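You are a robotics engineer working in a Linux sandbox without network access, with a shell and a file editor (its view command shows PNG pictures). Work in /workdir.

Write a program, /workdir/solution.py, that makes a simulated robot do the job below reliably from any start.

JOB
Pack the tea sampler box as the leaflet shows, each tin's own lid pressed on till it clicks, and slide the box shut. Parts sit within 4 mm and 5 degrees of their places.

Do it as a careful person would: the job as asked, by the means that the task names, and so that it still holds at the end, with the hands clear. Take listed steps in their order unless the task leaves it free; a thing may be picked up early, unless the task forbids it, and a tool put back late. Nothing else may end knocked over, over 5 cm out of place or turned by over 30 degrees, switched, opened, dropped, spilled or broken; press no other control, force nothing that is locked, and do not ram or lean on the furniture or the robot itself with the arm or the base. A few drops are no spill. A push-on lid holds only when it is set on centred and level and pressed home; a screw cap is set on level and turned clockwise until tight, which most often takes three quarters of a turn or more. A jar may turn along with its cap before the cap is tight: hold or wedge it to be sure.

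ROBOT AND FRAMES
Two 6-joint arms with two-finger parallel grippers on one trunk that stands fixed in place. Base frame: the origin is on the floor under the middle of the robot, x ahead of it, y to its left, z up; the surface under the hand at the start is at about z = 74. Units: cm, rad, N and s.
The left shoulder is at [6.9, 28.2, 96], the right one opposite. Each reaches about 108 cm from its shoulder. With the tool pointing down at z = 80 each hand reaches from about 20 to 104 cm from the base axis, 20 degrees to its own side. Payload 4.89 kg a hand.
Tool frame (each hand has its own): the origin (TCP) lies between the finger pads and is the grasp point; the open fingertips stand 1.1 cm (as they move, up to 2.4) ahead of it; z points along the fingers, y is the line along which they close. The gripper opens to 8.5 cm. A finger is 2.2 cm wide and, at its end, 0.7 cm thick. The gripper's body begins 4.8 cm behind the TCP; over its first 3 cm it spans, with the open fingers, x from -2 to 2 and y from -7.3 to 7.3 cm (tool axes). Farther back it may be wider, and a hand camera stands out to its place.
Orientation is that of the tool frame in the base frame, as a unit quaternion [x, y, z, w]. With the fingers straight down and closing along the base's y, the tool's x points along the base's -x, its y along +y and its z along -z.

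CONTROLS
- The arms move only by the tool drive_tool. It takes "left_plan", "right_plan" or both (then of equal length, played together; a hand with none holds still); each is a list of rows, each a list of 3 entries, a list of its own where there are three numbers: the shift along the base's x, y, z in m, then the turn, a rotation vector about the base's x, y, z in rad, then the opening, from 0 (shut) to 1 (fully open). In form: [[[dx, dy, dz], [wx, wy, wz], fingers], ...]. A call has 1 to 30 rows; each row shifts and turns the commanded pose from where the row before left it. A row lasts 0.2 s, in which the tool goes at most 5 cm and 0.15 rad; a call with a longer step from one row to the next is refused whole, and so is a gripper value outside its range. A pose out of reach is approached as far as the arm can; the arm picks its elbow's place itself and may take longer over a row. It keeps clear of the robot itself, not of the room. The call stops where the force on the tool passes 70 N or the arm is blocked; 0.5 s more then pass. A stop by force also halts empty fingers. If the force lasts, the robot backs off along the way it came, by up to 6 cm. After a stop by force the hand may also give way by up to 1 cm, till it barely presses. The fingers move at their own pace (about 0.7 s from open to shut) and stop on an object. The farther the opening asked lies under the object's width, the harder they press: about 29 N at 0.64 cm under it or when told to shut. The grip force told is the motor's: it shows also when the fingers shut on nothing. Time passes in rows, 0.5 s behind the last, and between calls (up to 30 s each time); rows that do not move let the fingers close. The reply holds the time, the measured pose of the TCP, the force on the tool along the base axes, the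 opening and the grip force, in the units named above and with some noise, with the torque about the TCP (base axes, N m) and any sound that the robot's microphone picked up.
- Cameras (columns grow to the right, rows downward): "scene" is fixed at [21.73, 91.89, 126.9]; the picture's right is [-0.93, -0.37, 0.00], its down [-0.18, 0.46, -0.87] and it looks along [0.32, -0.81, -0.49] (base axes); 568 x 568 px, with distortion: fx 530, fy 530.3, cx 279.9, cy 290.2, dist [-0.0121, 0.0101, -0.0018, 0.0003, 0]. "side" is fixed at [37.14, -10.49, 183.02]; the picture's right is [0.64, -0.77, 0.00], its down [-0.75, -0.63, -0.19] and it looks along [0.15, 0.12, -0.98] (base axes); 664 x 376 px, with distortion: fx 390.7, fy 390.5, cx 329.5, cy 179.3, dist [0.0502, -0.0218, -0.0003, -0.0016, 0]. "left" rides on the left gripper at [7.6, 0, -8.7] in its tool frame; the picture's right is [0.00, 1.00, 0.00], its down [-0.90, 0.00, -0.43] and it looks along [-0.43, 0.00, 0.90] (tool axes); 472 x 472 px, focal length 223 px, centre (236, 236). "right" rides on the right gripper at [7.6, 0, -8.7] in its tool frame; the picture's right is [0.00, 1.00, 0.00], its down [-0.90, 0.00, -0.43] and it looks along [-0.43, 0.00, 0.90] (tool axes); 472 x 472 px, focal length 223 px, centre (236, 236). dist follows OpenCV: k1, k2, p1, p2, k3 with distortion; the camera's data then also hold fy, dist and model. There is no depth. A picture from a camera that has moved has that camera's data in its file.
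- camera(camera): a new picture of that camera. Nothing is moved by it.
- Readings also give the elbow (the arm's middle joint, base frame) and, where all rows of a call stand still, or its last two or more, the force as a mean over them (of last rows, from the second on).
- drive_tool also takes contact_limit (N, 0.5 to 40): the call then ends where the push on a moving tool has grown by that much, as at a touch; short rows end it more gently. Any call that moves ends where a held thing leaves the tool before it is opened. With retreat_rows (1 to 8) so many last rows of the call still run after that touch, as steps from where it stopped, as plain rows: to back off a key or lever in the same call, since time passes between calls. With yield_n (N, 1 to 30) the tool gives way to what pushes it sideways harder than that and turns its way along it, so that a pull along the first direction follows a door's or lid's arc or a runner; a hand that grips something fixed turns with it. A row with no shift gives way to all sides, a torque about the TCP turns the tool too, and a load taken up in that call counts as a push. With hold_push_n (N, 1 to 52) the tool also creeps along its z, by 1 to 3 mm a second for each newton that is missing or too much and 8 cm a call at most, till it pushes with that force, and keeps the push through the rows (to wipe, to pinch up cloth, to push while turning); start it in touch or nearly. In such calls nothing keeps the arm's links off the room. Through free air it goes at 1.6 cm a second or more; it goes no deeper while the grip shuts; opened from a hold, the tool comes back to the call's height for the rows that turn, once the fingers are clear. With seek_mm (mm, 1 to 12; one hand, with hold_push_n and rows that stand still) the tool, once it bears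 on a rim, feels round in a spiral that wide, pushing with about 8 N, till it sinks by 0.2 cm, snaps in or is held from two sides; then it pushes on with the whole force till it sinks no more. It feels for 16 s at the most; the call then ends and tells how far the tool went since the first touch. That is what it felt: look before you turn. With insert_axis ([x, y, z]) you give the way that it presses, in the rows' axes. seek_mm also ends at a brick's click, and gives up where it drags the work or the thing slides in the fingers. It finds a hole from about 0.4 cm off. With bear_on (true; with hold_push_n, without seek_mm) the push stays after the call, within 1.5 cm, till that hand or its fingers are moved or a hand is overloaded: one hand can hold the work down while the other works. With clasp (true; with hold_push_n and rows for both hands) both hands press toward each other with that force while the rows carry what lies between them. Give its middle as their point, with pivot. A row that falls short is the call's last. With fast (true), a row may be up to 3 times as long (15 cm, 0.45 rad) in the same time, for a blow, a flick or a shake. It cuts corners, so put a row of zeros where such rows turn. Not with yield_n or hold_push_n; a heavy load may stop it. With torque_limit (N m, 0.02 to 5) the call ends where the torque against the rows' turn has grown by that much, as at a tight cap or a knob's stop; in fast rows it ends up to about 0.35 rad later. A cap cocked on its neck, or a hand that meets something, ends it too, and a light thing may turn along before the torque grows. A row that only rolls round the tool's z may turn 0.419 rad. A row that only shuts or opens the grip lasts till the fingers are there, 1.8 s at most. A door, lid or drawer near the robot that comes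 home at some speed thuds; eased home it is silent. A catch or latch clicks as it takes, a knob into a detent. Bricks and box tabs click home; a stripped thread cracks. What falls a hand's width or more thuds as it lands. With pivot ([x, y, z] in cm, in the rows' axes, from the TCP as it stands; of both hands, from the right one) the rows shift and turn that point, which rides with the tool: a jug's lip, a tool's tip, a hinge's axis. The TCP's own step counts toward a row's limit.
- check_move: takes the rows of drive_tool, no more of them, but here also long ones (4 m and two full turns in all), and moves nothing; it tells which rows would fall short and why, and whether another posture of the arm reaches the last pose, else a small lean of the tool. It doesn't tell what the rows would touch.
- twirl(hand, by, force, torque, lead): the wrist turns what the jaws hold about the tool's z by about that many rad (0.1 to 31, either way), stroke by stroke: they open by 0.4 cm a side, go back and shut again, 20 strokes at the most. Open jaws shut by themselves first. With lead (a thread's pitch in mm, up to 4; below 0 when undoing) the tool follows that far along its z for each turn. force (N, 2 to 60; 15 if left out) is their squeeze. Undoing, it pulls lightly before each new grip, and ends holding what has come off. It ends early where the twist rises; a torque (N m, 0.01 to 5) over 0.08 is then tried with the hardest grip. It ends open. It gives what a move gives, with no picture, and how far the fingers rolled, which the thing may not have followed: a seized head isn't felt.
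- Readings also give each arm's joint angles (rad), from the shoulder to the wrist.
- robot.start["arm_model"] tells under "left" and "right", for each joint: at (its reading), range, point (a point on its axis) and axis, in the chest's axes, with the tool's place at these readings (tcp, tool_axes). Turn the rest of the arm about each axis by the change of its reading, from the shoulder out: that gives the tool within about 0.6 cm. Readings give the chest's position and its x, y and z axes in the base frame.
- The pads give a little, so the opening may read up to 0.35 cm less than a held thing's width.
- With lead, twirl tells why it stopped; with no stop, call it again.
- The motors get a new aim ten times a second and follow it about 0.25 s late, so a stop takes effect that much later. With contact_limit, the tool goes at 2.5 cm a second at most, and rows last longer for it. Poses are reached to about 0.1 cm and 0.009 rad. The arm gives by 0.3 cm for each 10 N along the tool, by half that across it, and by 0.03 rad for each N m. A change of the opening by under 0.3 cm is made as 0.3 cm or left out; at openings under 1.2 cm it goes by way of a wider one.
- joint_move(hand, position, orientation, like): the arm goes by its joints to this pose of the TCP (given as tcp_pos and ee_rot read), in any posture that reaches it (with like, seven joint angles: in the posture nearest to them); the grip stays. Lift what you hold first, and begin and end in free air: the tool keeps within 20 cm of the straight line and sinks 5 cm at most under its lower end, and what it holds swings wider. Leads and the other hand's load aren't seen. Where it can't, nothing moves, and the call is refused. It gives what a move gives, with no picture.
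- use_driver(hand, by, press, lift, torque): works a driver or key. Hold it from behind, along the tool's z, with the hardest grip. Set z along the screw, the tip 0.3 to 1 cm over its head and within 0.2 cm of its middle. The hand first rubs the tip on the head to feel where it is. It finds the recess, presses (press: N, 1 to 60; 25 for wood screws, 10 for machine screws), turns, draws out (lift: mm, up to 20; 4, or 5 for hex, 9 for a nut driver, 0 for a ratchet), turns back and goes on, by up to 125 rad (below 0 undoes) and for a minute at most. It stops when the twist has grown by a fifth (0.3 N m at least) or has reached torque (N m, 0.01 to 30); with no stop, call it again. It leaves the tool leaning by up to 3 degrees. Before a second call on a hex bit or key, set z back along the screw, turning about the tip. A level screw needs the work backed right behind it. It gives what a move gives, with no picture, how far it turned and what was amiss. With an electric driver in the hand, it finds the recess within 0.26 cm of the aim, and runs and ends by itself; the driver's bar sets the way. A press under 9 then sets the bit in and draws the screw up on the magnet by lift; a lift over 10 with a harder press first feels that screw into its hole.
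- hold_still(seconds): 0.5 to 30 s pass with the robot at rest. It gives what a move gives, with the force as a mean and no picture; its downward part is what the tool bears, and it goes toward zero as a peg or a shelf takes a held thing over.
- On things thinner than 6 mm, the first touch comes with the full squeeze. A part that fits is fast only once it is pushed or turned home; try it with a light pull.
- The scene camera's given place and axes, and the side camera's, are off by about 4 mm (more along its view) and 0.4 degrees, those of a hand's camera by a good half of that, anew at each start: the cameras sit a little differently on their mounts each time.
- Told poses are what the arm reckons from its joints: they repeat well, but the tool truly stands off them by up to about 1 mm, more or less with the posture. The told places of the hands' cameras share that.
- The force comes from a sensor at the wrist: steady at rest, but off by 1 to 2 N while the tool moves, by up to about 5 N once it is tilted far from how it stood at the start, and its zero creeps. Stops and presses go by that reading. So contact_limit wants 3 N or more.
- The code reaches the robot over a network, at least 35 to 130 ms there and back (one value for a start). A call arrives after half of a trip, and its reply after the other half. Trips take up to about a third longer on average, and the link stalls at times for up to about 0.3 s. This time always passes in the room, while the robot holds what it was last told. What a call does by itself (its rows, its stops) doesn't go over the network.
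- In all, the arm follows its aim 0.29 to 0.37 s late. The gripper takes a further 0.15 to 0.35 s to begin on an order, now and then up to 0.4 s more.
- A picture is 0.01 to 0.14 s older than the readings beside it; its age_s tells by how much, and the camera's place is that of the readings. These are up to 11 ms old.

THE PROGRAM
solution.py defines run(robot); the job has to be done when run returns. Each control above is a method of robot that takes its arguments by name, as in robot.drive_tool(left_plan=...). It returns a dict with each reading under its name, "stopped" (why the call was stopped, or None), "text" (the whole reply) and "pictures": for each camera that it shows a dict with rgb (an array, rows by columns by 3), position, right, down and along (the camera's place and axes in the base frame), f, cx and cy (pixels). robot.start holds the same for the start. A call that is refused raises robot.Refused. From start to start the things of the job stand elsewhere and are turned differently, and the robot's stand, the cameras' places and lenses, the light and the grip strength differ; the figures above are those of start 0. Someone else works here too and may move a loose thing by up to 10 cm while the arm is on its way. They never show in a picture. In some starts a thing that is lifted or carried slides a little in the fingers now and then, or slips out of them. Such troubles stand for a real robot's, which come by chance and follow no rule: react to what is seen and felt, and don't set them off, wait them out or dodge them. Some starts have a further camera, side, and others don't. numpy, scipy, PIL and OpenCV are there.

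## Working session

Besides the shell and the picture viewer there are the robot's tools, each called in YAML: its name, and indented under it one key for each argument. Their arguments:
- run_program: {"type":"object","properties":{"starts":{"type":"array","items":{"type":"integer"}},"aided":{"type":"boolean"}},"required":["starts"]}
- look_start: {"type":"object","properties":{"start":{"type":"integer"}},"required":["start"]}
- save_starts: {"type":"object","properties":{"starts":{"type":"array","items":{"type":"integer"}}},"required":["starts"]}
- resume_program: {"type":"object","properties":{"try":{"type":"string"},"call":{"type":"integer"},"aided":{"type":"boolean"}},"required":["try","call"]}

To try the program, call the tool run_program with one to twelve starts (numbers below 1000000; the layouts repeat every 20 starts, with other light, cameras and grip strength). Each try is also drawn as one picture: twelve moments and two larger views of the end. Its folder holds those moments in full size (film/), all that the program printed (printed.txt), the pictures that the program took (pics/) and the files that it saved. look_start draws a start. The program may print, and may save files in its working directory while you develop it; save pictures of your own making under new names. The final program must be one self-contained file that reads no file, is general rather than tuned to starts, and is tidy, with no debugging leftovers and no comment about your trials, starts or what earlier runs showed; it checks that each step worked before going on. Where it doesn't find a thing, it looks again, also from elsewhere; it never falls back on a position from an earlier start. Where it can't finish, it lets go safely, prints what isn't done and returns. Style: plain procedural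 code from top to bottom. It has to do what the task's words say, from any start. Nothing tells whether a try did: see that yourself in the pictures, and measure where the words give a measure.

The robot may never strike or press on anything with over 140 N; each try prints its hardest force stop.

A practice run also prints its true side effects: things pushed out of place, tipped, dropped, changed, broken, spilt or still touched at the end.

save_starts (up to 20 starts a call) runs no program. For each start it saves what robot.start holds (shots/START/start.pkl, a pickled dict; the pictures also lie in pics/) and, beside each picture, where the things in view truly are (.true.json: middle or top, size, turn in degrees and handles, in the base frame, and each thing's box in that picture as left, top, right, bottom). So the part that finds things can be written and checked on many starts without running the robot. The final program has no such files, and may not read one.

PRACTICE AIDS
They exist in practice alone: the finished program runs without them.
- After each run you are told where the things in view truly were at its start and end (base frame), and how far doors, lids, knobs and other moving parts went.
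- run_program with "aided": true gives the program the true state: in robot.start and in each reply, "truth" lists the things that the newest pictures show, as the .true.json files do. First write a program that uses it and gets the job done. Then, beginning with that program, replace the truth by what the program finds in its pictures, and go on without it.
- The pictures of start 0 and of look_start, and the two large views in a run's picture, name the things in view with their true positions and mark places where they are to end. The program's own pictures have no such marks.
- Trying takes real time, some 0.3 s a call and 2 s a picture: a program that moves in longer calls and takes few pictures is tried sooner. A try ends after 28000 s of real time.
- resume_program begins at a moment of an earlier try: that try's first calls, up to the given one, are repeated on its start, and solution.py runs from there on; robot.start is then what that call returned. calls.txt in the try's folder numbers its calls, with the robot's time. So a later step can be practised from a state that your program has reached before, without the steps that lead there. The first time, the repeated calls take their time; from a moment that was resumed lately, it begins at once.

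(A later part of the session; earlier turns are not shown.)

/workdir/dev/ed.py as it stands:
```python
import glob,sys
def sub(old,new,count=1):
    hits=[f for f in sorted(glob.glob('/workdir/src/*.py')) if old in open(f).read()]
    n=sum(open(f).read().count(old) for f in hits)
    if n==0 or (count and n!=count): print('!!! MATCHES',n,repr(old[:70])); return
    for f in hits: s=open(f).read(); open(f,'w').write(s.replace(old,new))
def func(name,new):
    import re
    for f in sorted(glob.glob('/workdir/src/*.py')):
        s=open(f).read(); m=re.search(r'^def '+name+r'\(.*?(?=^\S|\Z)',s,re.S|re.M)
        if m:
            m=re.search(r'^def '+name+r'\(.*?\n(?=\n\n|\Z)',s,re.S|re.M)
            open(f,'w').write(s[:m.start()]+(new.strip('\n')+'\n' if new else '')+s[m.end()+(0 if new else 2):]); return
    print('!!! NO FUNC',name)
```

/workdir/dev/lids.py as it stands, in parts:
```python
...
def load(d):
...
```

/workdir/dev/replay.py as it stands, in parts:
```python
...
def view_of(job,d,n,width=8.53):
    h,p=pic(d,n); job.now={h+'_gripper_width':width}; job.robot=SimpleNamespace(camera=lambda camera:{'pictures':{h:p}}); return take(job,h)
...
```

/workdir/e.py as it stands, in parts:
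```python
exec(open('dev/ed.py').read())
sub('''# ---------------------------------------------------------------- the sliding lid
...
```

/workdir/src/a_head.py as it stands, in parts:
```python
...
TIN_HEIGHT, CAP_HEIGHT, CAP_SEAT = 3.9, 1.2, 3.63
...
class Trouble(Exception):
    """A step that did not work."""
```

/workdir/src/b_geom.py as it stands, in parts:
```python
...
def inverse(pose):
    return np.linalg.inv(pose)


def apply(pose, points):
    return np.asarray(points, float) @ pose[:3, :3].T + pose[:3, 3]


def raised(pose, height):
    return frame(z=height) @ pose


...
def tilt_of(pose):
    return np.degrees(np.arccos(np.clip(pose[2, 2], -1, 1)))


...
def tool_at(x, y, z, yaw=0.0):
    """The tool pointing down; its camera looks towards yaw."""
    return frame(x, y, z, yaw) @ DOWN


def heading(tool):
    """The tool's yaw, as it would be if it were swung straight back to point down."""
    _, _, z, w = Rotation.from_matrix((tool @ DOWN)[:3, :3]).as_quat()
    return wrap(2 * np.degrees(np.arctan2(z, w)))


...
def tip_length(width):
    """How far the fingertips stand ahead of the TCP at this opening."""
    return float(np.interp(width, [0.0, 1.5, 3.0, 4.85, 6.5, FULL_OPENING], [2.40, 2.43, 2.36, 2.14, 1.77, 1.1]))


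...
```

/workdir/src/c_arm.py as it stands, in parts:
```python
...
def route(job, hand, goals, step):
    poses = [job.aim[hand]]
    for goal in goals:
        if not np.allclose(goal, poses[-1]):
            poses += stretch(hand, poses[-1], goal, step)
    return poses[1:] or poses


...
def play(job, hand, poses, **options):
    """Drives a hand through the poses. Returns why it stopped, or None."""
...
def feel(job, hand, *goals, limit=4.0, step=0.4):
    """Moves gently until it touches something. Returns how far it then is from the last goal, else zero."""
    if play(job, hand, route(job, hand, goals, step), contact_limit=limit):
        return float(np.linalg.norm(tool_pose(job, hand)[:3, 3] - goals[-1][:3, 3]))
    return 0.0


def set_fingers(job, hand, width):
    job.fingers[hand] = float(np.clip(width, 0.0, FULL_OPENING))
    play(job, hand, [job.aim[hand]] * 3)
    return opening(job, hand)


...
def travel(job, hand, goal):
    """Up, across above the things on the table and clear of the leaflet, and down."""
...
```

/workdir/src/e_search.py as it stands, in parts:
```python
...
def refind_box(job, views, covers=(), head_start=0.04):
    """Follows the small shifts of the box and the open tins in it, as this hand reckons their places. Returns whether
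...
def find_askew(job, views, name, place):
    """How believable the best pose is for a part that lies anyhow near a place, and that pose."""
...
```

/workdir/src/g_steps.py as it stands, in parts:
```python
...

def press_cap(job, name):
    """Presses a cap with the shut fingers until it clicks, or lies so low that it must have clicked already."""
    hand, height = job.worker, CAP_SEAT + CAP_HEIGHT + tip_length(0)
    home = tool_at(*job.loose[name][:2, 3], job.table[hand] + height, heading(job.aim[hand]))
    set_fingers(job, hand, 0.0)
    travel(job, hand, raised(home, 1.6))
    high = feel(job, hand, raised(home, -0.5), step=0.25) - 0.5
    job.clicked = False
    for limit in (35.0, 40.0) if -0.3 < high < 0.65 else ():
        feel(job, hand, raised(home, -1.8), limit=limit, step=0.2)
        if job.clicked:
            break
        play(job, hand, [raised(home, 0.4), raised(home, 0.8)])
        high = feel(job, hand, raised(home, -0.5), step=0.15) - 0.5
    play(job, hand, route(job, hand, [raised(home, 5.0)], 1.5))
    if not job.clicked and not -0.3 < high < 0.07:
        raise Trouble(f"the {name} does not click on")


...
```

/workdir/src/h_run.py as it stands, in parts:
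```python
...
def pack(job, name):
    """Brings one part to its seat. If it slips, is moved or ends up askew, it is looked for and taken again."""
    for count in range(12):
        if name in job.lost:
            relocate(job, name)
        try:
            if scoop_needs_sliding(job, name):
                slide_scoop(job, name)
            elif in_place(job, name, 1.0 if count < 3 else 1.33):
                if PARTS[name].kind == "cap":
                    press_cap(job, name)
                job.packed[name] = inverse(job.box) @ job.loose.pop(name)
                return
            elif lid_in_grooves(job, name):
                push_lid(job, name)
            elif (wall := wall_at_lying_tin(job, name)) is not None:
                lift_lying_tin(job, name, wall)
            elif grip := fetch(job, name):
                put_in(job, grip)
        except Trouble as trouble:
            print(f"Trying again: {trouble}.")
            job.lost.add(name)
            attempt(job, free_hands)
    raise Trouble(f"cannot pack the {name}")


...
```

resume_program:
  try: "071_start136"
  call: 312
  aided: true

```text
start 136: the program ran to its end; ended at 489 s after 12 calls; force stops 0; side effects: none; picture: runs/080_start136/film.png
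truly, at the start (base frame, cm): sampler box middle [60.1, 3.7, 77.1], turned -90.0 degrees; long divider middle [52.2, -22.7, 76.4], turned -81.0 degrees; short divider middle [40.4, -24.5, 76.4], turned -81.0 degrees; short divider middle [44.3, -23.9, 76.4], turned -81.0 degrees; short divider middle [48.3, -23.2, 76.4], turned -81.0 degrees; rooibos tin middle [62.7, 34.6, 75.9], turned -51.0 degrees; mint tin middle [77.1, 34.2, 75.9], turned -53.0 degrees; hibiscus tin middle [76.4, 43.9, 75.9], turned -64.0 degrees; blue pea tin middle [53.5, 44.6, 75.9], turned -91.0 degrees; fennel tin middle [57.9, 52.5, 75.9], turned -119.0 degrees; cacao tin middle [62.7, 26.2, 75.9], turned -73.0 degrees; caddy scoop middle [63.6, -20.6, 74.9], turned 113.0 degrees; sliding lid middle [42.0, 5.0, 74.9], turned -90.0 degrees; rooibos lid middle [49.2, 51.3, 74.6], turned 175.0 degrees; mint lid middle [41.3, 23.2, 74.6], turned -6.0 degrees; hibiscus lid middle [40.4, 40.8, 74.6], turned -160.0 degrees
truly, at the end (base frame, cm): sampler box middle [60.1, 3.8, 77.1], turned -90.0 degrees; long divider middle [60.0, 5.5, 76.4], turned -90.0 degrees; short divider middle [60.1, -2.5, 76.4], turned 0.0 degrees; short divider middle [60.1, 3.3, 76.4], turned 0.0 degrees; short divider middle [60.0, 9.1, 76.4], turned 0.0 degrees; rooibos tin middle [62.8, 11.9, 76.5], turned -7.0 degrees; mint tin middle [63.0, 6.1, 76.5], turned -53.0 degrees; hibiscus tin middle [62.9, 0.4, 76.5], turned -63.0 degrees; blue pea tin middle [57.2, 11.9, 76.5], turned -134.0 degrees; fennel tin middle [57.2, 6.2, 76.5], turned -117.0 degrees; cacao tin middle [57.2, 0.4, 76.5], turned -73.0 degrees; caddy scoop middle [63.6, -20.6, 74.9], turned 113.0 degrees; sliding lid middle [42.0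, 5.0, 74.9], turned -90.0 degrees; rooibos lid middle [62.8, 11.9, 78.4], turned -140.0 degrees; mint lid middle [41.3, 23.2, 74.6], turned -6.0 degrees; hibiscus lid middle [40.4, 40.8, 74.6], turned -160.0 degrees
snap [62.92, 11.75, 81.41] [-0.2, -0.6, -0.1] stopped in row 8 (left hand): the force on the tool changed by as much as was asked; the commanded pose now lies on the row's line, as far along as the tool got
lifted [([62.8, 11.9, 77.0], -7.0, 1), ([62.8, 11.9, 78.8], -140.0, 1)]
down [([62.8, 11.9, 76.5], -7.0, 0), ([62.8, 11.9, 78.4], -140.0, 0)]
calls 324 clock 489.4
```

```bash
cd /workdir; python3 - <<'E'
exec(open('dev/ed.py').read())
func('press_cap','''def press_cap(job, name):
    """Presses a cap with the shut fingers until it clicks, or lies so low that it must have clicked already."""
    hand, height = job.worker, CAP_SEAT + CAP_HEIGHT + tip_length(0)
    home = tool_at(*job.loose[name][:2, 3], job.table[hand] + height, heading(job.aim[hand]))
    set_fingers(job, hand, 0.0)
    travel(job, hand, raised(home, 1.3))
    high = feel(job, hand, raised(home, -0.5), step=0.1) - 0.5
    for limit in (35.0, 40.0) if -0.3 < high < 0.65 else ():
        feel(job, hand, raised(home, -1.8), limit=limit, step=0.2)
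        if job.clicked:
            break
        play(job, hand, [raised(home, 0.4), raised(home, 0.8)])
        high = feel(job, hand, raised(home, -0.5), step=0.1) - 0.5
    play(job, hand, route(job, hand, [raised(home, 5.0)], 1.5))
    if not job.clicked and not -0.3 < high < 0.07:
        raise Trouble(f"the {name} does not click on")
''')
sub('''looked for and taken again."""
    for count in range(12):''','''looked for and taken again."""
    job.clicked = False
    for count in range(12):''')
E
cat > /tmp/fa.py <<'E'
exec(open('/workdir/dev/replay.py').read())
d='runs/071_start136'
job=SimpleNamespace(**pickle.load(open(d+'/state_316.pkl','rb'))); name='rooibos cap'; true=job.loose[name]
vs=[view_of(job,d,n) for n in (391,394,397,400,403,406,409,412)]
refind_box(job,vs)
_l=lacks_lettering; T=[]
_w=weigh
def weigh(job,views,name,pose,known,up=None):
    s,p=_w(job,views,name,pose,known,up); T.append((s,apply(inverse(job.box)@p,(0,0,.6)).round(2),round(tilt_of(p)),_l(job,views,p,known))); return s,p
s,p=find_askew(job,vs,name,true)
for t in sorted(T,key=lambda t:-t[0]-0.3*t[3])[:12]: print(t)
E
python3 /tmp/fa.py; cat dev/finds.py
```

```text
(np.float64(0.24068594474801489), array([-8.08,  2.91,  4.38]), 2, np.False_)
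(np.float64(0.2379122441281196), array([-8.09,  2.91,  4.39]), 2, np.False_)
(np.float64(0.13792831344221104), array([-8.1 ,  2.82,  5.09]), 179, False)
(np.float64(-0.16554783950617283), array([-8.07,  2.83,  5.2 ]), 2, np.True_)
(np.float64(0.11593750000000004), array([-8.15,  2.83,  5.24]), 178, False)
(np.float64(-0.19593283582089555), array([-8.13,  2.98,  5.15]), 5, np.True_)
(np.float64(-0.2151908220024722), array([-8.1 ,  2.85,  5.05]), 3, np.True_)
(np.float64(0.028624044726445905), array([-7.46,  2.22,  4.48]), 1, np.False_)
(np.float64(0.02509727189272225), array([-2.86, -2.49,  5.17]), 14, np.False_)
(np.float64(0.024474406610470317), array([-7.85,  2.62,  4.45]), 9, np.False_)
(np.float64(0.02290360287372227), array([-7.47,  2.23,  4.49]), 1, np.False_)
(np.float64(0.021895692521300886), array([-7.87,  2.62,  4.45]), 9, np.False_)
exec(open('/workdir/dev/off.py').read())
import time
def load_find(f):
    st,views,name,place=pickle.load(open(f,'rb')); job=SimpleNamespace(**st)
    for v in views: v.rgb=v.rgb.astype(np.float32)
    key='short divider' if 'short' in name else name.replace(' cap',' lid').replace('scoop','caddy scoop')
    c=[t for v in views for t in (getattr(v,'truth',None) or []) if t['name']==key]
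    others=[apply(p,PARTS[n].middle)[:2] for n,p in job.loose.items() if p is not None and n!=name and 'short' in n] if 'short' in name else []
    c=[t for t in c if all(np.hypot(*(np.array(t['centre'][:2])-o))>1.0 for o in others)] or c
    t=min(c,key=lambda t:np.hypot(*(np.array(t['centre'][:2])-place[:2,3]))) if c else None
    return job,views,name,place,t
def find_files(pat): return sorted(glob.glob(f'/workdir/runs/{pat}*/find_*.pkl'),key=lambda f:(os.path.dirname(f),int(f.split('_')[-1][:-4])))
def tag(f): return f.split('/')[-2][:3]+'/'+f.split('/')[-2].split('start')[1]+'/'+f.split('_')[-1][:-4]
MID={'tin':(0,0,1.95),'lid':(0,0,.9)}
def errs(name,pose,t):
    if pose is None or t is None: return None
    p=PARTS[name]; c=apply(pose,MID.get(p.kind,p.middle))
    return round(float(np.linalg.norm(c-t['centre'])),2), round(float(tilt_of(pose)-t.get('tilt',0)))
def tile(job,v,name,pose,point,text,half=None,size=260):
    half=half or {'long':110,'short':75,'lid':135,'scoop':65}.get(PARTS[name].kind,48)
    x,y=pixels(v,apply(inverse(eye(job,v)),point)).astype(int); x=int(np.clip(x,half,472-half)); y=int(np.clip(y,half,472-half))
    im=draw(job,v,[] if pose is None else [(PARTS[name].whole,pose)],size/2/half,(x-half,y-half,x+half,y+half))
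    cv2.putText(im,text,(2,12),0,.42,(0,0,255),1); return im
```

```bash
cd /workdir; ls; cat build.sh; wc -l src/*.py; grep -n "0.25" src/e_search.py
```

```text
__pycache__
ba.py
build.sh
dev
e.py
geo.py
lib0.py
m1.py
m2.py
m3.py
m4.py
m5.py
m6.py
mont.py
par.sh
pics
runs
shots
solution.py
solution_clean_v1.py
solution_clean_v2.py
solution_clean_v3.py
src
src_v1
src_v2
start0
summ.py
t1.py
t10.py
t11.py
t12.py
t13.py
t14.py
t15.py
t16.py
t17.py
t18.py
t19.py
t2.py
t20.py
t21.py
t22.py
t23.py
t24.py
t25.py
t26.py
t27.py
t28.py
t29.py
t3.py
t30.py
t31.py
t32.py
t4.py
t5.py
t6.py
t7.py
t8.py
t9.py
t_cal.py
t_cal2.py
v
#!/bin/bash
# build.sh [dev [state.pkl|- 'python lines']]   ('-': the lines are appended at top level)
cd /workdir; cat src/*.py > solution.py
if [ "$1" = dev ]; then cat dev/trace.py >> solution.py; fi
if [ "$2" = - ]; then echo "$3" >> solution.py
elif [ -n "$2" ]; then python3 - "$2" "$3" >> solution.py <<'PY'
import sys,base64,zlib,re,textwrap
b=base64.b64encode(zlib.compress(open(sys.argv[1],'rb').read())).decode()
print(f"def resumed(robot):\n    job = restore(robot, '{b}', {re.findall(r'state_([0-9]+)',sys.argv[1])[0]})\n"+textwrap.indent(sys.argv[2],'    '))
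PY
fi
python3 -m py_compile solution.py
    55 src/a_head.py
   320 src/b_geom.py
   264 src/c_arm.py
   166 src/d_vision.py
   433 src/e_search.py
   276 src/f_grip.py
   386 src/g_steps.py
    84 src/h_run.py
  1984 total
39:    xs, ys = (np.arange(low - pad / 4, high + pad / 4, 0.25) for low, high in (area[:2], area[2:]))
84:    return np.linalg.norm(colour - strength * np.array(COLOURS[name])) / (0.25 if name.endswith("tin") else 0.9)
107:                least = 0.25 if name.endswith("tin") else 0.42
225:VOXEL = 0.25
241:    return likeness(LIGHT_WOOD, 0.25) * np.float32(np.clip(5 * colours[..., 1] - 1, 0, 1))
265:    for (margin, value), (pose, thing) in product(((0.25, 0.0), (-0.15, -0.5)), known):
307:    promise = strengths[:, 2] * np.minimum(gaussian_filter(field.paint, 4)[tuple(cells.T)], 0.25)
426:        if best[0] > max(0.25, 0.36 - 0.04 * count):
428:    if best[0] < 0.25:
```

```bash
cd /workdir; cat src/e_search.py
```

```text
# ---------------------------------------------------------------- finding things

def clear_at(job, view, at):
    """1 for the pixels (a 2-d array of them) that lie in the picture and clear of the fingers."""
    coarse = np.stack(np.meshgrid(*[np.arange(0, len(view.rgb), 4.0)] * 2), -1)
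    rays = np.dstack([(coarse - view.centre) / view.f, np.ones(coarse.shape[:2])])
    clear = in_sight(job, view, apply(eye(job, view), 30 * rays.reshape(-1, 3))).reshape(coarse.shape[:2])
    return cv2.remap(np.uint8(clear), at[..., 0] / 4, at[..., 1] / 4, cv2.INTER_NEAREST)


def from_above(job, view, xs, ys, z):
    """The picture laid onto a level grid at height z, and where on it the view is clear."""
    camera = eye(job, view)
    points = apply(inverse(camera), np.stack(np.broadcast_arrays(xs[:, None], ys[None, :], z), -1))
    at = pixels(view, points).astype(np.float32)
    blur = 0.4 * view.f * (xs[1] - xs[0]) / (camera[2, 3] - z)
    return sample(cv2.GaussianBlur(view.rgb, (0, 0), blur), at), clear_at(job, view, at)


def edge_map(job, views, xs, ys, z):
    """The edges at height z on which the views agree, as complex numbers with twice the edge's direction."""
    total, count = 0, 0
    for view in views:
        image, clear = from_above(job, view, xs, ys, z)
        along_x, along_y = np.gradient(image, axis=(0, 1))
        field = -((along_x + 1j * along_y) ** 2).sum(2)
        total, count = total + clear * field / (np.abs(field) + 60), count + clear
    return gaussian_filter(total / (count + 0.2), 1.0).astype(np.complex64)


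def search(job, views, thing, area, count, turn=360.0):
    """The likeliest poses of a thing that stands on the table within an area (x0, x1, y0, y1), with their scores."""
    table = job.table[views[0].hand]
    edges = thing.edges
    edges = edges[(np.abs(edges[:, 5]) < 0.5) & (edges[:, 2] > 0.2) & (edges[:, 6] != THIN_LINE)]
    edges = edges[::1 + len(edges) // 120]
    places, ways, levels = edges[:, 0] + 1j * edges[:, 1], edges[:, 3] + 1j * edges[:, 4], np.round(2 * edges[:, 2]) / 2
    pad = int(4 * np.abs(places).max()) + 2
    xs, ys = (np.arange(low - pad / 4, high + pad / 4, 0.25) for low, high in (area[:2], area[2:]))
    maps = {level: edge_map(job, views, xs, ys, table + edges[levels == level, 2].mean()) for level in set(levels)}
    yaws = np.linspace(0, turn, max(1, int(np.radians(turn) * pad / 3)), endpoint=False)
    scores = []
    for spin in np.exp(1j * np.radians(yaws)):
        cells = np.round(4 * np.c_[(spin * places).real, (spin * places).imag]).astype(int)
        expected = np.complex64(np.conj(spin * ways) ** 2)
        scores.append(sum((maps[level][pad + i:i - pad:2, pad + j:j - pad:2] * factor).real
                          for (i, j), factor, level in zip(cells, expected, levels)) / len(edges))
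    scores = np.array(scores)
    highest = maximum_filter(scores, (7, 9, 9), mode=("wrap", "nearest", "nearest"))
    peaks = sorted(np.argwhere((scores == highest) & (scores > 0.05)), key=lambda peak: -scores[tuple(peak)])[:count]
    return [(frame(xs[pad + 2 * i], ys[pad + 2 * j], table, yaws[k]), scores[k, i, j]) for k, i, j in peaks]


def best_fit(job, views, thing, area, turn=360.0):
    """The pose of a thing within an area, and how sure it is (0 to 1)."""
    best = None, 0.0
    for pose, score in search(job, views, thing, area, 3, turn):
        pose, support = fit(job, views, thing, pose, [0.5, 0.5, 0, 0, 0, 0.05 * (turn > 0)])
        best = max(best, (pose, (score + support) / 2), key=itemgetter(1))
    return best


def around(pose, reach):
    x, y = pose[:2, 3]
    return x - reach, x + reach, y - reach, y + reach


def colours_at(job, view, points):
    points = points[in_sight(job, view, points)]
    return sample(view.rgb, pixels(view, apply(inverse(eye(job, view)), points))[None])[0] if len(points) else points


def tint(job, views, pose, z):
    """The colour on top of a round thing in the view with the least glare, and the share of it that glare leaves."""
    points = apply(pose, np.vstack([circle(radius, z, 12)[:, :3] for radius in (0.6, 1.0, 1.4)]))
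    seen = [colours_at(job, view, points) / job.grey[view.hand] for view in views]
    colours = [np.median(colours, 0) for colours in seen if len(colours) > 0.6 * len(points)] or [np.ones(3)]
    colour = min(colours, key=min) + 0.03
    return np.log(colour[[0, 2]] / colour[1]), min(1.0, (0.62 / colour.min()) ** 2)


def mismatch(name, colour, strength):
    """How far a colour is from that of the named tin or cap; another one's is about 1 away."""
    return np.linalg.norm(colour - strength * np.array(COLOURS[name])) / (0.25 if name.endswith("tin") else 0.9)


def over_box(job, pose, point=(0, 0, 0)):
    x, y, _ = np.abs(apply(inverse(job.box) @ pose, point))
    return x < 12.5 and y < 7.2


def find_round_things(job, views, names):
    """Shares out the round things in the views among the named tins and caps."""
    spots = []
    for kind, thing, z in (("tin", TIN, TIN_HEIGHT - 0.5), ("cap", CAP, CAP_HEIGHT)):
        for pose, score in search(job, views, thing, WORK_AREA, 40, 0.0):
            if score > 0.33 and not over_box(job, pose):
                spot = next((spot for spot in spots if any(apart(pose, seen[0]) < 3.5 for seen in spot.values())), None)
                if spot is None:
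                    spots.append(spot := {})
                spot.setdefault(kind, (pose, score, *tint(job, views, pose, z)))
    costs = np.zeros((len(names), len(spots) + len(names)))
    for row, name in enumerate(names):
        for column, spot in enumerate(spots):
            if name[-3:] in spot:
                _, score, colour, strength = spot[name[-3:]]
                least = 0.25 if name.endswith("tin") else 0.42
                costs[row, column] = min(0.0, least - score + 0.4 * mismatch(name, colour, strength) ** 2)
    return {names[row]: spots[column][names[row][-3:]][0]
            for row, column in zip(*linear_sum_assignment(costs)) if costs[row, column] < 0}


def find_loose_things(job, views):
    """Updates the places of the loose parts that stand upright on the table or in the rack. Returns their names."""
    found = find_round_things(job, views, [name for name in job.loose if name in COLOURS])
    racked = [name for name in DIVIDERS if name in job.loose and (job.rack is None or name not in job.lost)]
    if racked:
        rack, sure = best_fit(job, views, rack_shape(racked), WORK_AREA if job.rack is None else around(job.rack, 12))
        if sure > 0.5:
            job.rack = rack
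            found.update({name: rack @ rack_place(name) for name in racked})
    for name in {"scoop", "sliding lid"} & set(job.loose):
        pose, sure = best_fit(job, views, PARTS[name].seen, WORK_AREA)
        if sure > 0.5 and not over_box(job, pose):
            found[name] = pose
    job.loose.update(found)
    return set(found)


def find_box(job, views, area):
    """Once parts hide the marks on its floor, the box's ends are told apart by how it stood before."""
    pose, sure = best_fit(job, views, EMPTY_BOX if job.box is None else FILLED_BOX, area)
    if sure > 0.5:
        turned = job.box is not None and abs(wrap(yaw_of(pose) - yaw_of(job.box))) > 90
        job.box = pose @ frame(yaw=180.0 * turned)
    return sure > 0.5


def find_leaflet(job, views):
    """It leans back behind the box. Its foot is found first, then its sides."""
    foot, sure = best_fit(job, views, LEAFLET, (job.box[0, 3], WORK_AREA[1], -45, 45))
    if sure > 0.5:
        foot, offsets = foot @ frame(yaw=180.0 * (foot[0, 0] < 0)), [frame(y=y) for y in range(-7, 8)]
        job.leaflet = fit_widely(job, views, LEAFLET, foot, [0.5, 0.5, 0, 0, 0, 0.02], offsets)[0]


def overview(job, hand, shift):
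    """Pictures of this hand's half of the table."""
    park(job, OTHER[hand])
    job.fingers[hand] = FULL_OPENING
    return [look(job, hand, tool_at(x + shift, SIDE[hand] * (y - shift), job.table[hand] + 35.0))
            for x, y in ((78, 24), (64, 33), (50, 20), (37, 32))]


def table_colour(job, views):
    points = np.array([(x, y, job.table[views[0].hand]) for x in range(45, 75, 2) for y in range(-35, 36, 2)])
    return np.median(np.vstack([colours_at(job, view, points) for view in views]), 0)


def survey(job, shifts):
    """Finds the box, the leaflet and the loose parts, looking again from elsewhere while one is missing."""
    views = []
    for shift in shifts:
        for hand in HANDS:
            own = overview(job, hand, shift)
            if hand not in job.grey:
                calibrate_on_fingers(job, hand, own)
                job.grey[hand] = table_colour(job, own)
            views += own
        if not find_box(job, views, WORK_AREA):
            continue
        if job.leaflet is None:
            find_leaflet(job, views)
        job.lost = set(job.loose) - find_loose_things(job, views)
        if not job.lost:
            break
    if job.box is None:
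        raise Trouble("cannot find the box")


def mark_out_table(job):
    points = [apply(pose, corners_of(thing)) for pose, thing in things(job) if pose is not job.leaflet]
    points += [] if job.leaflet is None else [apply(job.leaflet, LEAFLET.edges[:, :3])]
    job.ground = ConvexHull(np.vstack(points)[:, :2]).equations


def calibrate(job, hand):
    park(job, OTHER[hand])
    centre = apply(job.box, (0, 0, 3.0))
    for turn in (0, 30):
        views = [look(job, hand, viewpoint(centre, height, yaw + turn))
                 for height, yaw in ((36, 0), (24, 80), (24, -80), (22, 0))]
        if find_box(job, views[:1], around(job.box, 12)) and calibrate_on_box(job, hand, views) > 0.7:
            return
        centre = apply(job.box, (0, 0, 3.0))
    raise Trouble("cannot measure the box")


def refind_box(job, views, covers=(), head_start=0.04):
    """Follows the small shifts of the box and the open tins in it, as this hand reckons their places. Returns whether
    the box is still there."""
    box, spread = raised(job.box, job.table[views[0].hand] - job.box[2, 3]), [0.5, 0.5, 0, 0, 0, 0.03]
    box, support = fit_widely(job, views, FILLED_BOX, box, spread, sidesteps(0.6), covers, head_start)
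    if support < 0.55:
        return False
    job.box, covers = box, [(box, FILLED_BOX), *covers]
    for tin in job.packed:
        if tin.endswith("tin") and tin[:-3] + "cap" not in job.packed:
            pose, support = fit(job, views, TIN, box @ job.packed[tin], [0.3, 0.3, 0, 0, 0, 0], covers=covers)
            if support > 0.85 and sum(len(edges_in_sight(job, view, TIN, pose, covers)) for view in views) > 50:
                job.packed[tin] = inverse(box) @ pose
    return True


def follow_box(job, hand):
    """Looks from higher up for the box when it has been moved."""
    top = apply(job.box, (0, 0, RIM))
    views = [look(job, hand, viewpoint(top, height, heading(job.aim[hand]))) for height in (24, 32)]
    if not (find_box(job, views, around(job.box, 12)) and refind_box(job, views)):
        raise Trouble("the box is not where it was")


# ---------------------------------------------------------------- finding a part that lies askew

VOXEL = 0.25


def paint_in(job, view, name):
    """How much each pixel has a colour of this part: a tin's or cap's paint or tea, or else light wood."""
    colours = view.rgb / job.grey[view.hand] + 0.03
    hues = np.log(colours[..., ::2] / colours[..., 1:2]) @ (1, 1j)

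    def likeness(colour, spread):
        ratios = hues / complex(*colour)
        return np.float32(np.clip(1.3 * ratios.real, 0, 1) * np.exp(-(np.angle(ratios) / spread) ** 2))

    if name in COLOURS:
        return np.maximum(likeness(COLOURS[name], 0.5), likeness(COLOURS[name[:-3] + "cap"], 0.5))
    if name == "sliding lid":
        return likeness(DARK_WOOD, 0.6)
    return likeness(LIGHT_WOOD, 0.25) * np.float32(np.clip(5 * colours[..., 1] - 1, 0, 1))


def edge_field(job, views, corner, size, known):
    """For each cell of a block of space, a matrix M such that d M d tells how well the views agree on an edge along d,
    and how well they agree on the part's paint. Cells on known things are left empty; those inside count against."""
    points = corner + VOXEL * np.indices(size, np.float32).reshape(3, -1).T
    field, paint, count = np.zeros((len(points), 3, 3), np.float32), 0.0, 0.5
    for view in views:
        camera = eye(job, view)
        local = apply(inverse(camera), points).astype(np.float32)
        at = pixels(view, local).astype(np.float32).reshape(size[0], -1, 2)
        along_y, along_x = np.gradient(cv2.GaussianBlur(view.rgb, (0, 0), 0.6), axis=(0, 1))
        doubled = ((along_x + 1j * along_y) ** 2).sum(2)
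        doubled /= np.abs(doubled) + 30
        doubled = (sample(np.float32(doubled.real), at) + 1j * sample(np.float32(doubled.imag), at)).ravel()
        cos, sin, clear = np.cos(np.angle(doubled) / 2), np.sin(np.angle(doubled) / 2), clear_at(job, view, at).ravel()
        normal = unit(np.c_[cos, sin, -(cos * local[:, 0] + sin * local[:, 1]) / local[:, 2]])
        for sign, vectors in ((1, np.cross(normal, unit(local))), (-1, normal)):
            vectors = np.float32(vectors @ camera[:3, :3].T * np.sqrt(np.abs(doubled) * clear)[:, None])
            field += sign * vectors[:, :, None] * vectors[:, None, :]
        paint = paint + clear * sample(view.paint, at).ravel()
        count = count + clear
    field, paint = field / np.float32(np.maximum(count, 3))[:, None, None], paint / np.maximum(count, 3)
    for (margin, value), (pose, thing) in product(((0.25, 0.0), (-0.15, -0.5)), known):
        local, corners = apply(inverse(pose), points), corners_of(thing)
        near = np.flatnonzero(((local > corners.min(0) - 0.3) & (local < corners.max(0) + 0.3)).all(1))
        for block in thing.blocks:
            inside = near[((local[near] > block[0::2] - margin) & (local[near] < block[1::2] + margin)).all(1)]
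            field[inside], paint[inside] = value * np.eye(3), 0.0
    return SimpleNamespace(corner=corner, edges=field.reshape(*size, 3, 3), paint=paint.reshape(size))


def pose_scores(field, edges, marks, turns, places):
    """How well the field bears out edges and marks of paint, for many poses at once. The upper ones count most."""
    scores = []
    for first in range(0, len(turns), 5000):
        turned = np.float32(turns[first:first + 5000].as_matrix()).transpose(0, 2, 1)
        points, ways = np.float32(np.vstack([edges[:, :3], marks[:, :3]])) @ turned, np.float32(edges[:, 3:6]) @ turned
        cells = np.round((points + places[first:first + 5000, None] - field.corner) / VOXEL).astype(int)
        inside = ((cells >= 0) & (cells < field.paint.shape)).all(2)
        on_edges, on_marks = np.split((cells * inside[..., None]).transpose(2, 0, 1), [len(edges)], axis=2)
        values = np.hstack([np.einsum("pei,peij,pej->pe", ways, field.edges[tuple(on_edges)], ways),
                            (field.paint[tuple(on_marks)] - 0.3) * marks[:, 3]])
        scores.append((values * inside * np.clip(1 + points[..., 2] / 2, 0.2, 1.5) - (cells[..., 2] < -2)).mean(1))
    return np.concatenate(scores)


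def spread_out(places, scores, size, each):
    """The indices of the best few in each cube of this size, the best first."""
    order = np.argsort(-scores)
    _, cubes = np.unique(np.floor(places[order] / size) @ (1e6, 1e3, 1), return_inverse=True)
    by_cube = np.argsort(cubes, kind="stable")
    ranks = np.arange(len(order)) - np.searchsorted(cubes[by_cube], cubes[by_cube])
    return order[np.sort(by_cube[ranks < each])]


def likely_poses(field, part, count):
    """Lays the part's edges at random onto the strongest edges in the field, then improves the best of those poses."""
    chance = np.random.default_rng(0)
    edges = part.whole.edges[chance.permutation(len(part.whole.edges))[:70]] - [*part.middle, 0, 0, 0, 0]
    marks = PAINT[part.kind] - [*part.middle, 0]
    cells = np.argwhere(((field.edges ** 2).sum((3, 4)) > 0.05) & (field.paint > 0))
    if len(cells) < 30:
        return []
    strengths, ways = np.linalg.eigh(field.edges[tuple(cells.T)])
    promise = strengths[:, 2] * np.minimum(gaussian_filter(field.paint, 4)[tuple(cells.T)], 0.25)
    seeds = chance.choice(spread_out(cells, promise, 8, 40)[:2500], 200000)
    own, seen = edges[chance.integers(len(edges), size=len(seeds))], ways[seeds, :, 2]
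    turns = (Rotation.from_rotvec(seen * chance.uniform(-np.pi, np.pi, (len(seeds), 1)))
             * Rotation.from_rotvec(np.pi * unit(own[:, 3:6] + seen * chance.choice((-1, 1), (len(seeds), 1)))))
    places = field.corner + VOXEL * cells[seeds] - turns.apply(own[:, :3])
    best = spread_out(places, pose_scores(field, edges, marks, turns, places), 1.0, 8)[:600]
    turns, places, size = turns[best], places[best], np.abs(edges[:, :3]).max()
    scores = pose_scores(field, edges, marks, turns, places)
    for scatter in np.linspace(0.3, 0.04, 150):
        tried_turns = Rotation.from_rotvec(chance.normal(0, scatter / size, places.shape)) * turns
        tried_places = places + chance.normal(0, 0.7 * scatter, places.shape)
        tried = pose_scores(field, edges, marks, tried_turns, tried_places)
        better = tried > scores
        turns = Rotation.from_quat(np.where(better[:, None], tried_turns.as_quat(), turns.as_quat()))
        places[better], scores[better] = tried_places[better], tried[better]
    best = spread_out(places, scores, 1.0, 1)[:count]
    return [nudge(np.r_[places[index], turns[index].as_rotvec()]) for index in best]


def paint_share(job, views, name, pose, covers):
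    """How much of a part at this pose shows its colour where it should."""
    marks = PAINT[PARTS[name].kind]
    points, found = apply(pose, marks[marks[:, 3] > 0, :3]), [np.zeros(5)]
    for view in views:
        seen = in_sight(job, view, points, [(pose, PARTS[name].whole), *covers])
        found.append(sample(view.paint, pixels(view, apply(inverse(eye(job, view)), points))[None])[0][seen])
    return np.concatenate(found).mean()


def lacks_lettering(job, views, pose, covers):
    """Whether a cap at this pose would show its top, while the pictures show something plain there, like its inside."""
    grid = apply(pose, patch(*[np.linspace(-0.9, 0.9, 13)] * 2, [CAP_HEIGHT])[:, :3])
    tops = [np.log(colours_at(job, view, grid) + 10).reshape(13, 13, 3)
            for view in views if in_sight(job, view, grid, [(pose, CAP), *covers]).all()]
    if not tops:
        return False
    top = np.mean(tops, 0)
    return (top - cv2.GaussianBlur(top, (0, 0), 2.0)).std((0, 1)).max() < 0.042


def laid_flat(name, pose, level):
    """The nearest pose in which the part rests on a level surface, and which of its axes then points up."""
    part, up = PARTS[name], pose[2, :3]
    pose = pose @ frame(yaw=np.degrees(np.arctan2(up[1], up[0])) * (name in COLOURS))
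    axis = np.abs(pose[2, :3]).argmax()
    faces = ConvexHull(part.whole.edges[:, :3] - part.middle).equations
    underside = faces[np.argmax(faces[:, axis] * np.sign(pose[2, axis]) / faces[:, 3]), :3]
    upright, middle = -pose[:3, :3] @ underside, apply(pose, part.middle)
    pose = nudge([0, 0, 0, *np.pi * unit(upright + (0, 0, 1))]) @ nudge([0, 0, 0, *np.pi * upright]) @ pose
    shift = middle - apply(pose, part.middle)
    return frame(*shift[:2], level - apply(pose, corners_of(part.seen))[:, 2].min()) @ pose, np.eye(3)[axis]


def weigh(job, views, name, pose, known, up=None):
    """Fits a part near a pose, freely or as resting with its axis up. Returns how believable the result is, and its
    pose. It should show its edges and its paint, and neither hover nor reach into other things."""
    part, table = PARTS[name], job.table[views[0].hand]
    spread = [0.3, 0.3, 0.3, 0.1, 0.1, 0.1] if up is None else np.r_[0.3 - 0.27 * up, 0.003 + 0.1 * up]
    pose, support = fit(job, views, part.whole, pose, spread, (3, 2, 1.5), known)
    seen = np.mean([len(edges_in_sight(job, view, part.whole, pose, known)) for view in views]) / len(part.whole.edges)
    paint = paint_share(job, views, name, pose, known)
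    points = apply(pose, np.vstack([part.whole.edges[:, :3], part.middle]))
    neighbour = gap(points, known)
    room = min(neighbour, points[:, 2].min() - table)
    sunk = np.mean(gaps(0.7 * points + 0.3 * points[-1], known) < 0.05)
    doubt = max(0.0, abs(room) - 0.3) / 2 + (up is None) * (0.02 + 0.06 * (neighbour > 0.4))
    doubt += 3 * max(0.0, 0.12 - paint) + max(0.0, sunk - 0.3)
    doubt += 0.3 * (part.kind == "cap" and lacks_lettering(job, views, pose, known))
    return 2 * (support - 0.5) * seen + min(paint, 0.5) / 2 - doubt, pose


def find_askew(job, views, name, place):
    """How believable the best pose is for a part that lies anyhow near a place, and that pose."""
    part, table = PARTS[name], job.table[views[0].hand]
    known = [(pose, thing) for pose, thing in things(job, name) if apart(pose, place) < 36]
    for view in views:
        view.paint = paint_in(job, view, name)
    field = edge_field(job, views, np.array([place[0, 3] - 14, place[1, 3] - 14, table + 0.3]), (112, 112, 44), known)
    poses = [middle @ frame(*-part.middle) for middle in likely_poses(field, part, 20)]
    poses += [pose for pose, _ in search(job, views, part.seen, around(place, 12), 4, 360.0 * (name not in COLOURS))]
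    poses += [job.box @ seat for seat in part.seats[:1] if over_box(job, place)]
    if part.kind == "lid" and apart(place, job.box) < 25:
        poses += [job.box @ frame(x, 0, LEDGE) for x in np.arange(0.7, 22, 0.5)]
    trials = [weigh(job, views, name, pose, known) for pose in poses]
    flips = [frame(*part.middle, pitch=pitch, roll=roll) @ frame(*-part.middle)
             for pitch in (0, 180) for roll in (0, 180)[:1 if name in COLOURS else 2]]
    for changes, count in ((flips, 4), ([frame(x) for x in (-1.0, -0.5, 0.5, 1.0)], 2)):
        for (_, pose), change in product(sorted(trials, key=itemgetter(0))[-count:], changes):
            trials.append(weigh(job, views, name, pose @ change, known))
            pose, up = laid_flat(name, trials[-1][1], table + FLOOR * over_box(job, pose, part.middle))
            trials.append(weigh(job, views, name, pose, known, up))
    return max(trials, key=itemgetter(0), default=(0.0, None))


def look_around(job, place):
    """Close views of a place from all sides, steep and slanting by turns."""
    hand = hand_for(job, place)
    point, job.fingers[hand] = (*place[:2, 3], job.table[hand] + 2), FULL_OPENING
    ahead = -wrist_angle(hand, tool_at(*point))
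    tools = [viewpoint(point, height, ahead + turn, slant)
             for turn, (height, slant) in zip(np.linspace(-150, 150, 8), cycle([(23, 14), (19, 32)]))]
    return [look(job, hand, tool) for tool in tools if leaflet_gap(job, apply(tool, bulk(job, hand))) > 2]


def relocate(job, name):
    """Looks over the whole table, then closely wherever the part may be."""
    last = job.loose[name]
    survey(job, [0.0])
    x0, x1, y0, y1 = WORK_AREA
    grid = np.array(list(product(range(x0 + 14, x1, 18), range(y0 + 12, y1, 18))))
    places = [frame(x, y) for x, y in grid[inland(job, grid) > -12]]
    places.sort(key=lambda place: apart(place, job.box if last is None else last))
    best = 0.0, None
    for count, place in enumerate([job.loose[name]] * (name not in job.lost) + [last] * (last is not None) + places):
        views = look_around(job, place)
        if len(views) >= 3:
            refind_box(job, views)
            best = max(best, find_askew(job, views, name, place), key=itemgetter(0))
        if best[0] > max(0.25, 0.36 - 0.04 * count):
            break
    if best[0] < 0.25:
        raise Trouble(f"cannot find the {name}")
    job.loose[name] = best[1]
    job.lost.discard(name)
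```

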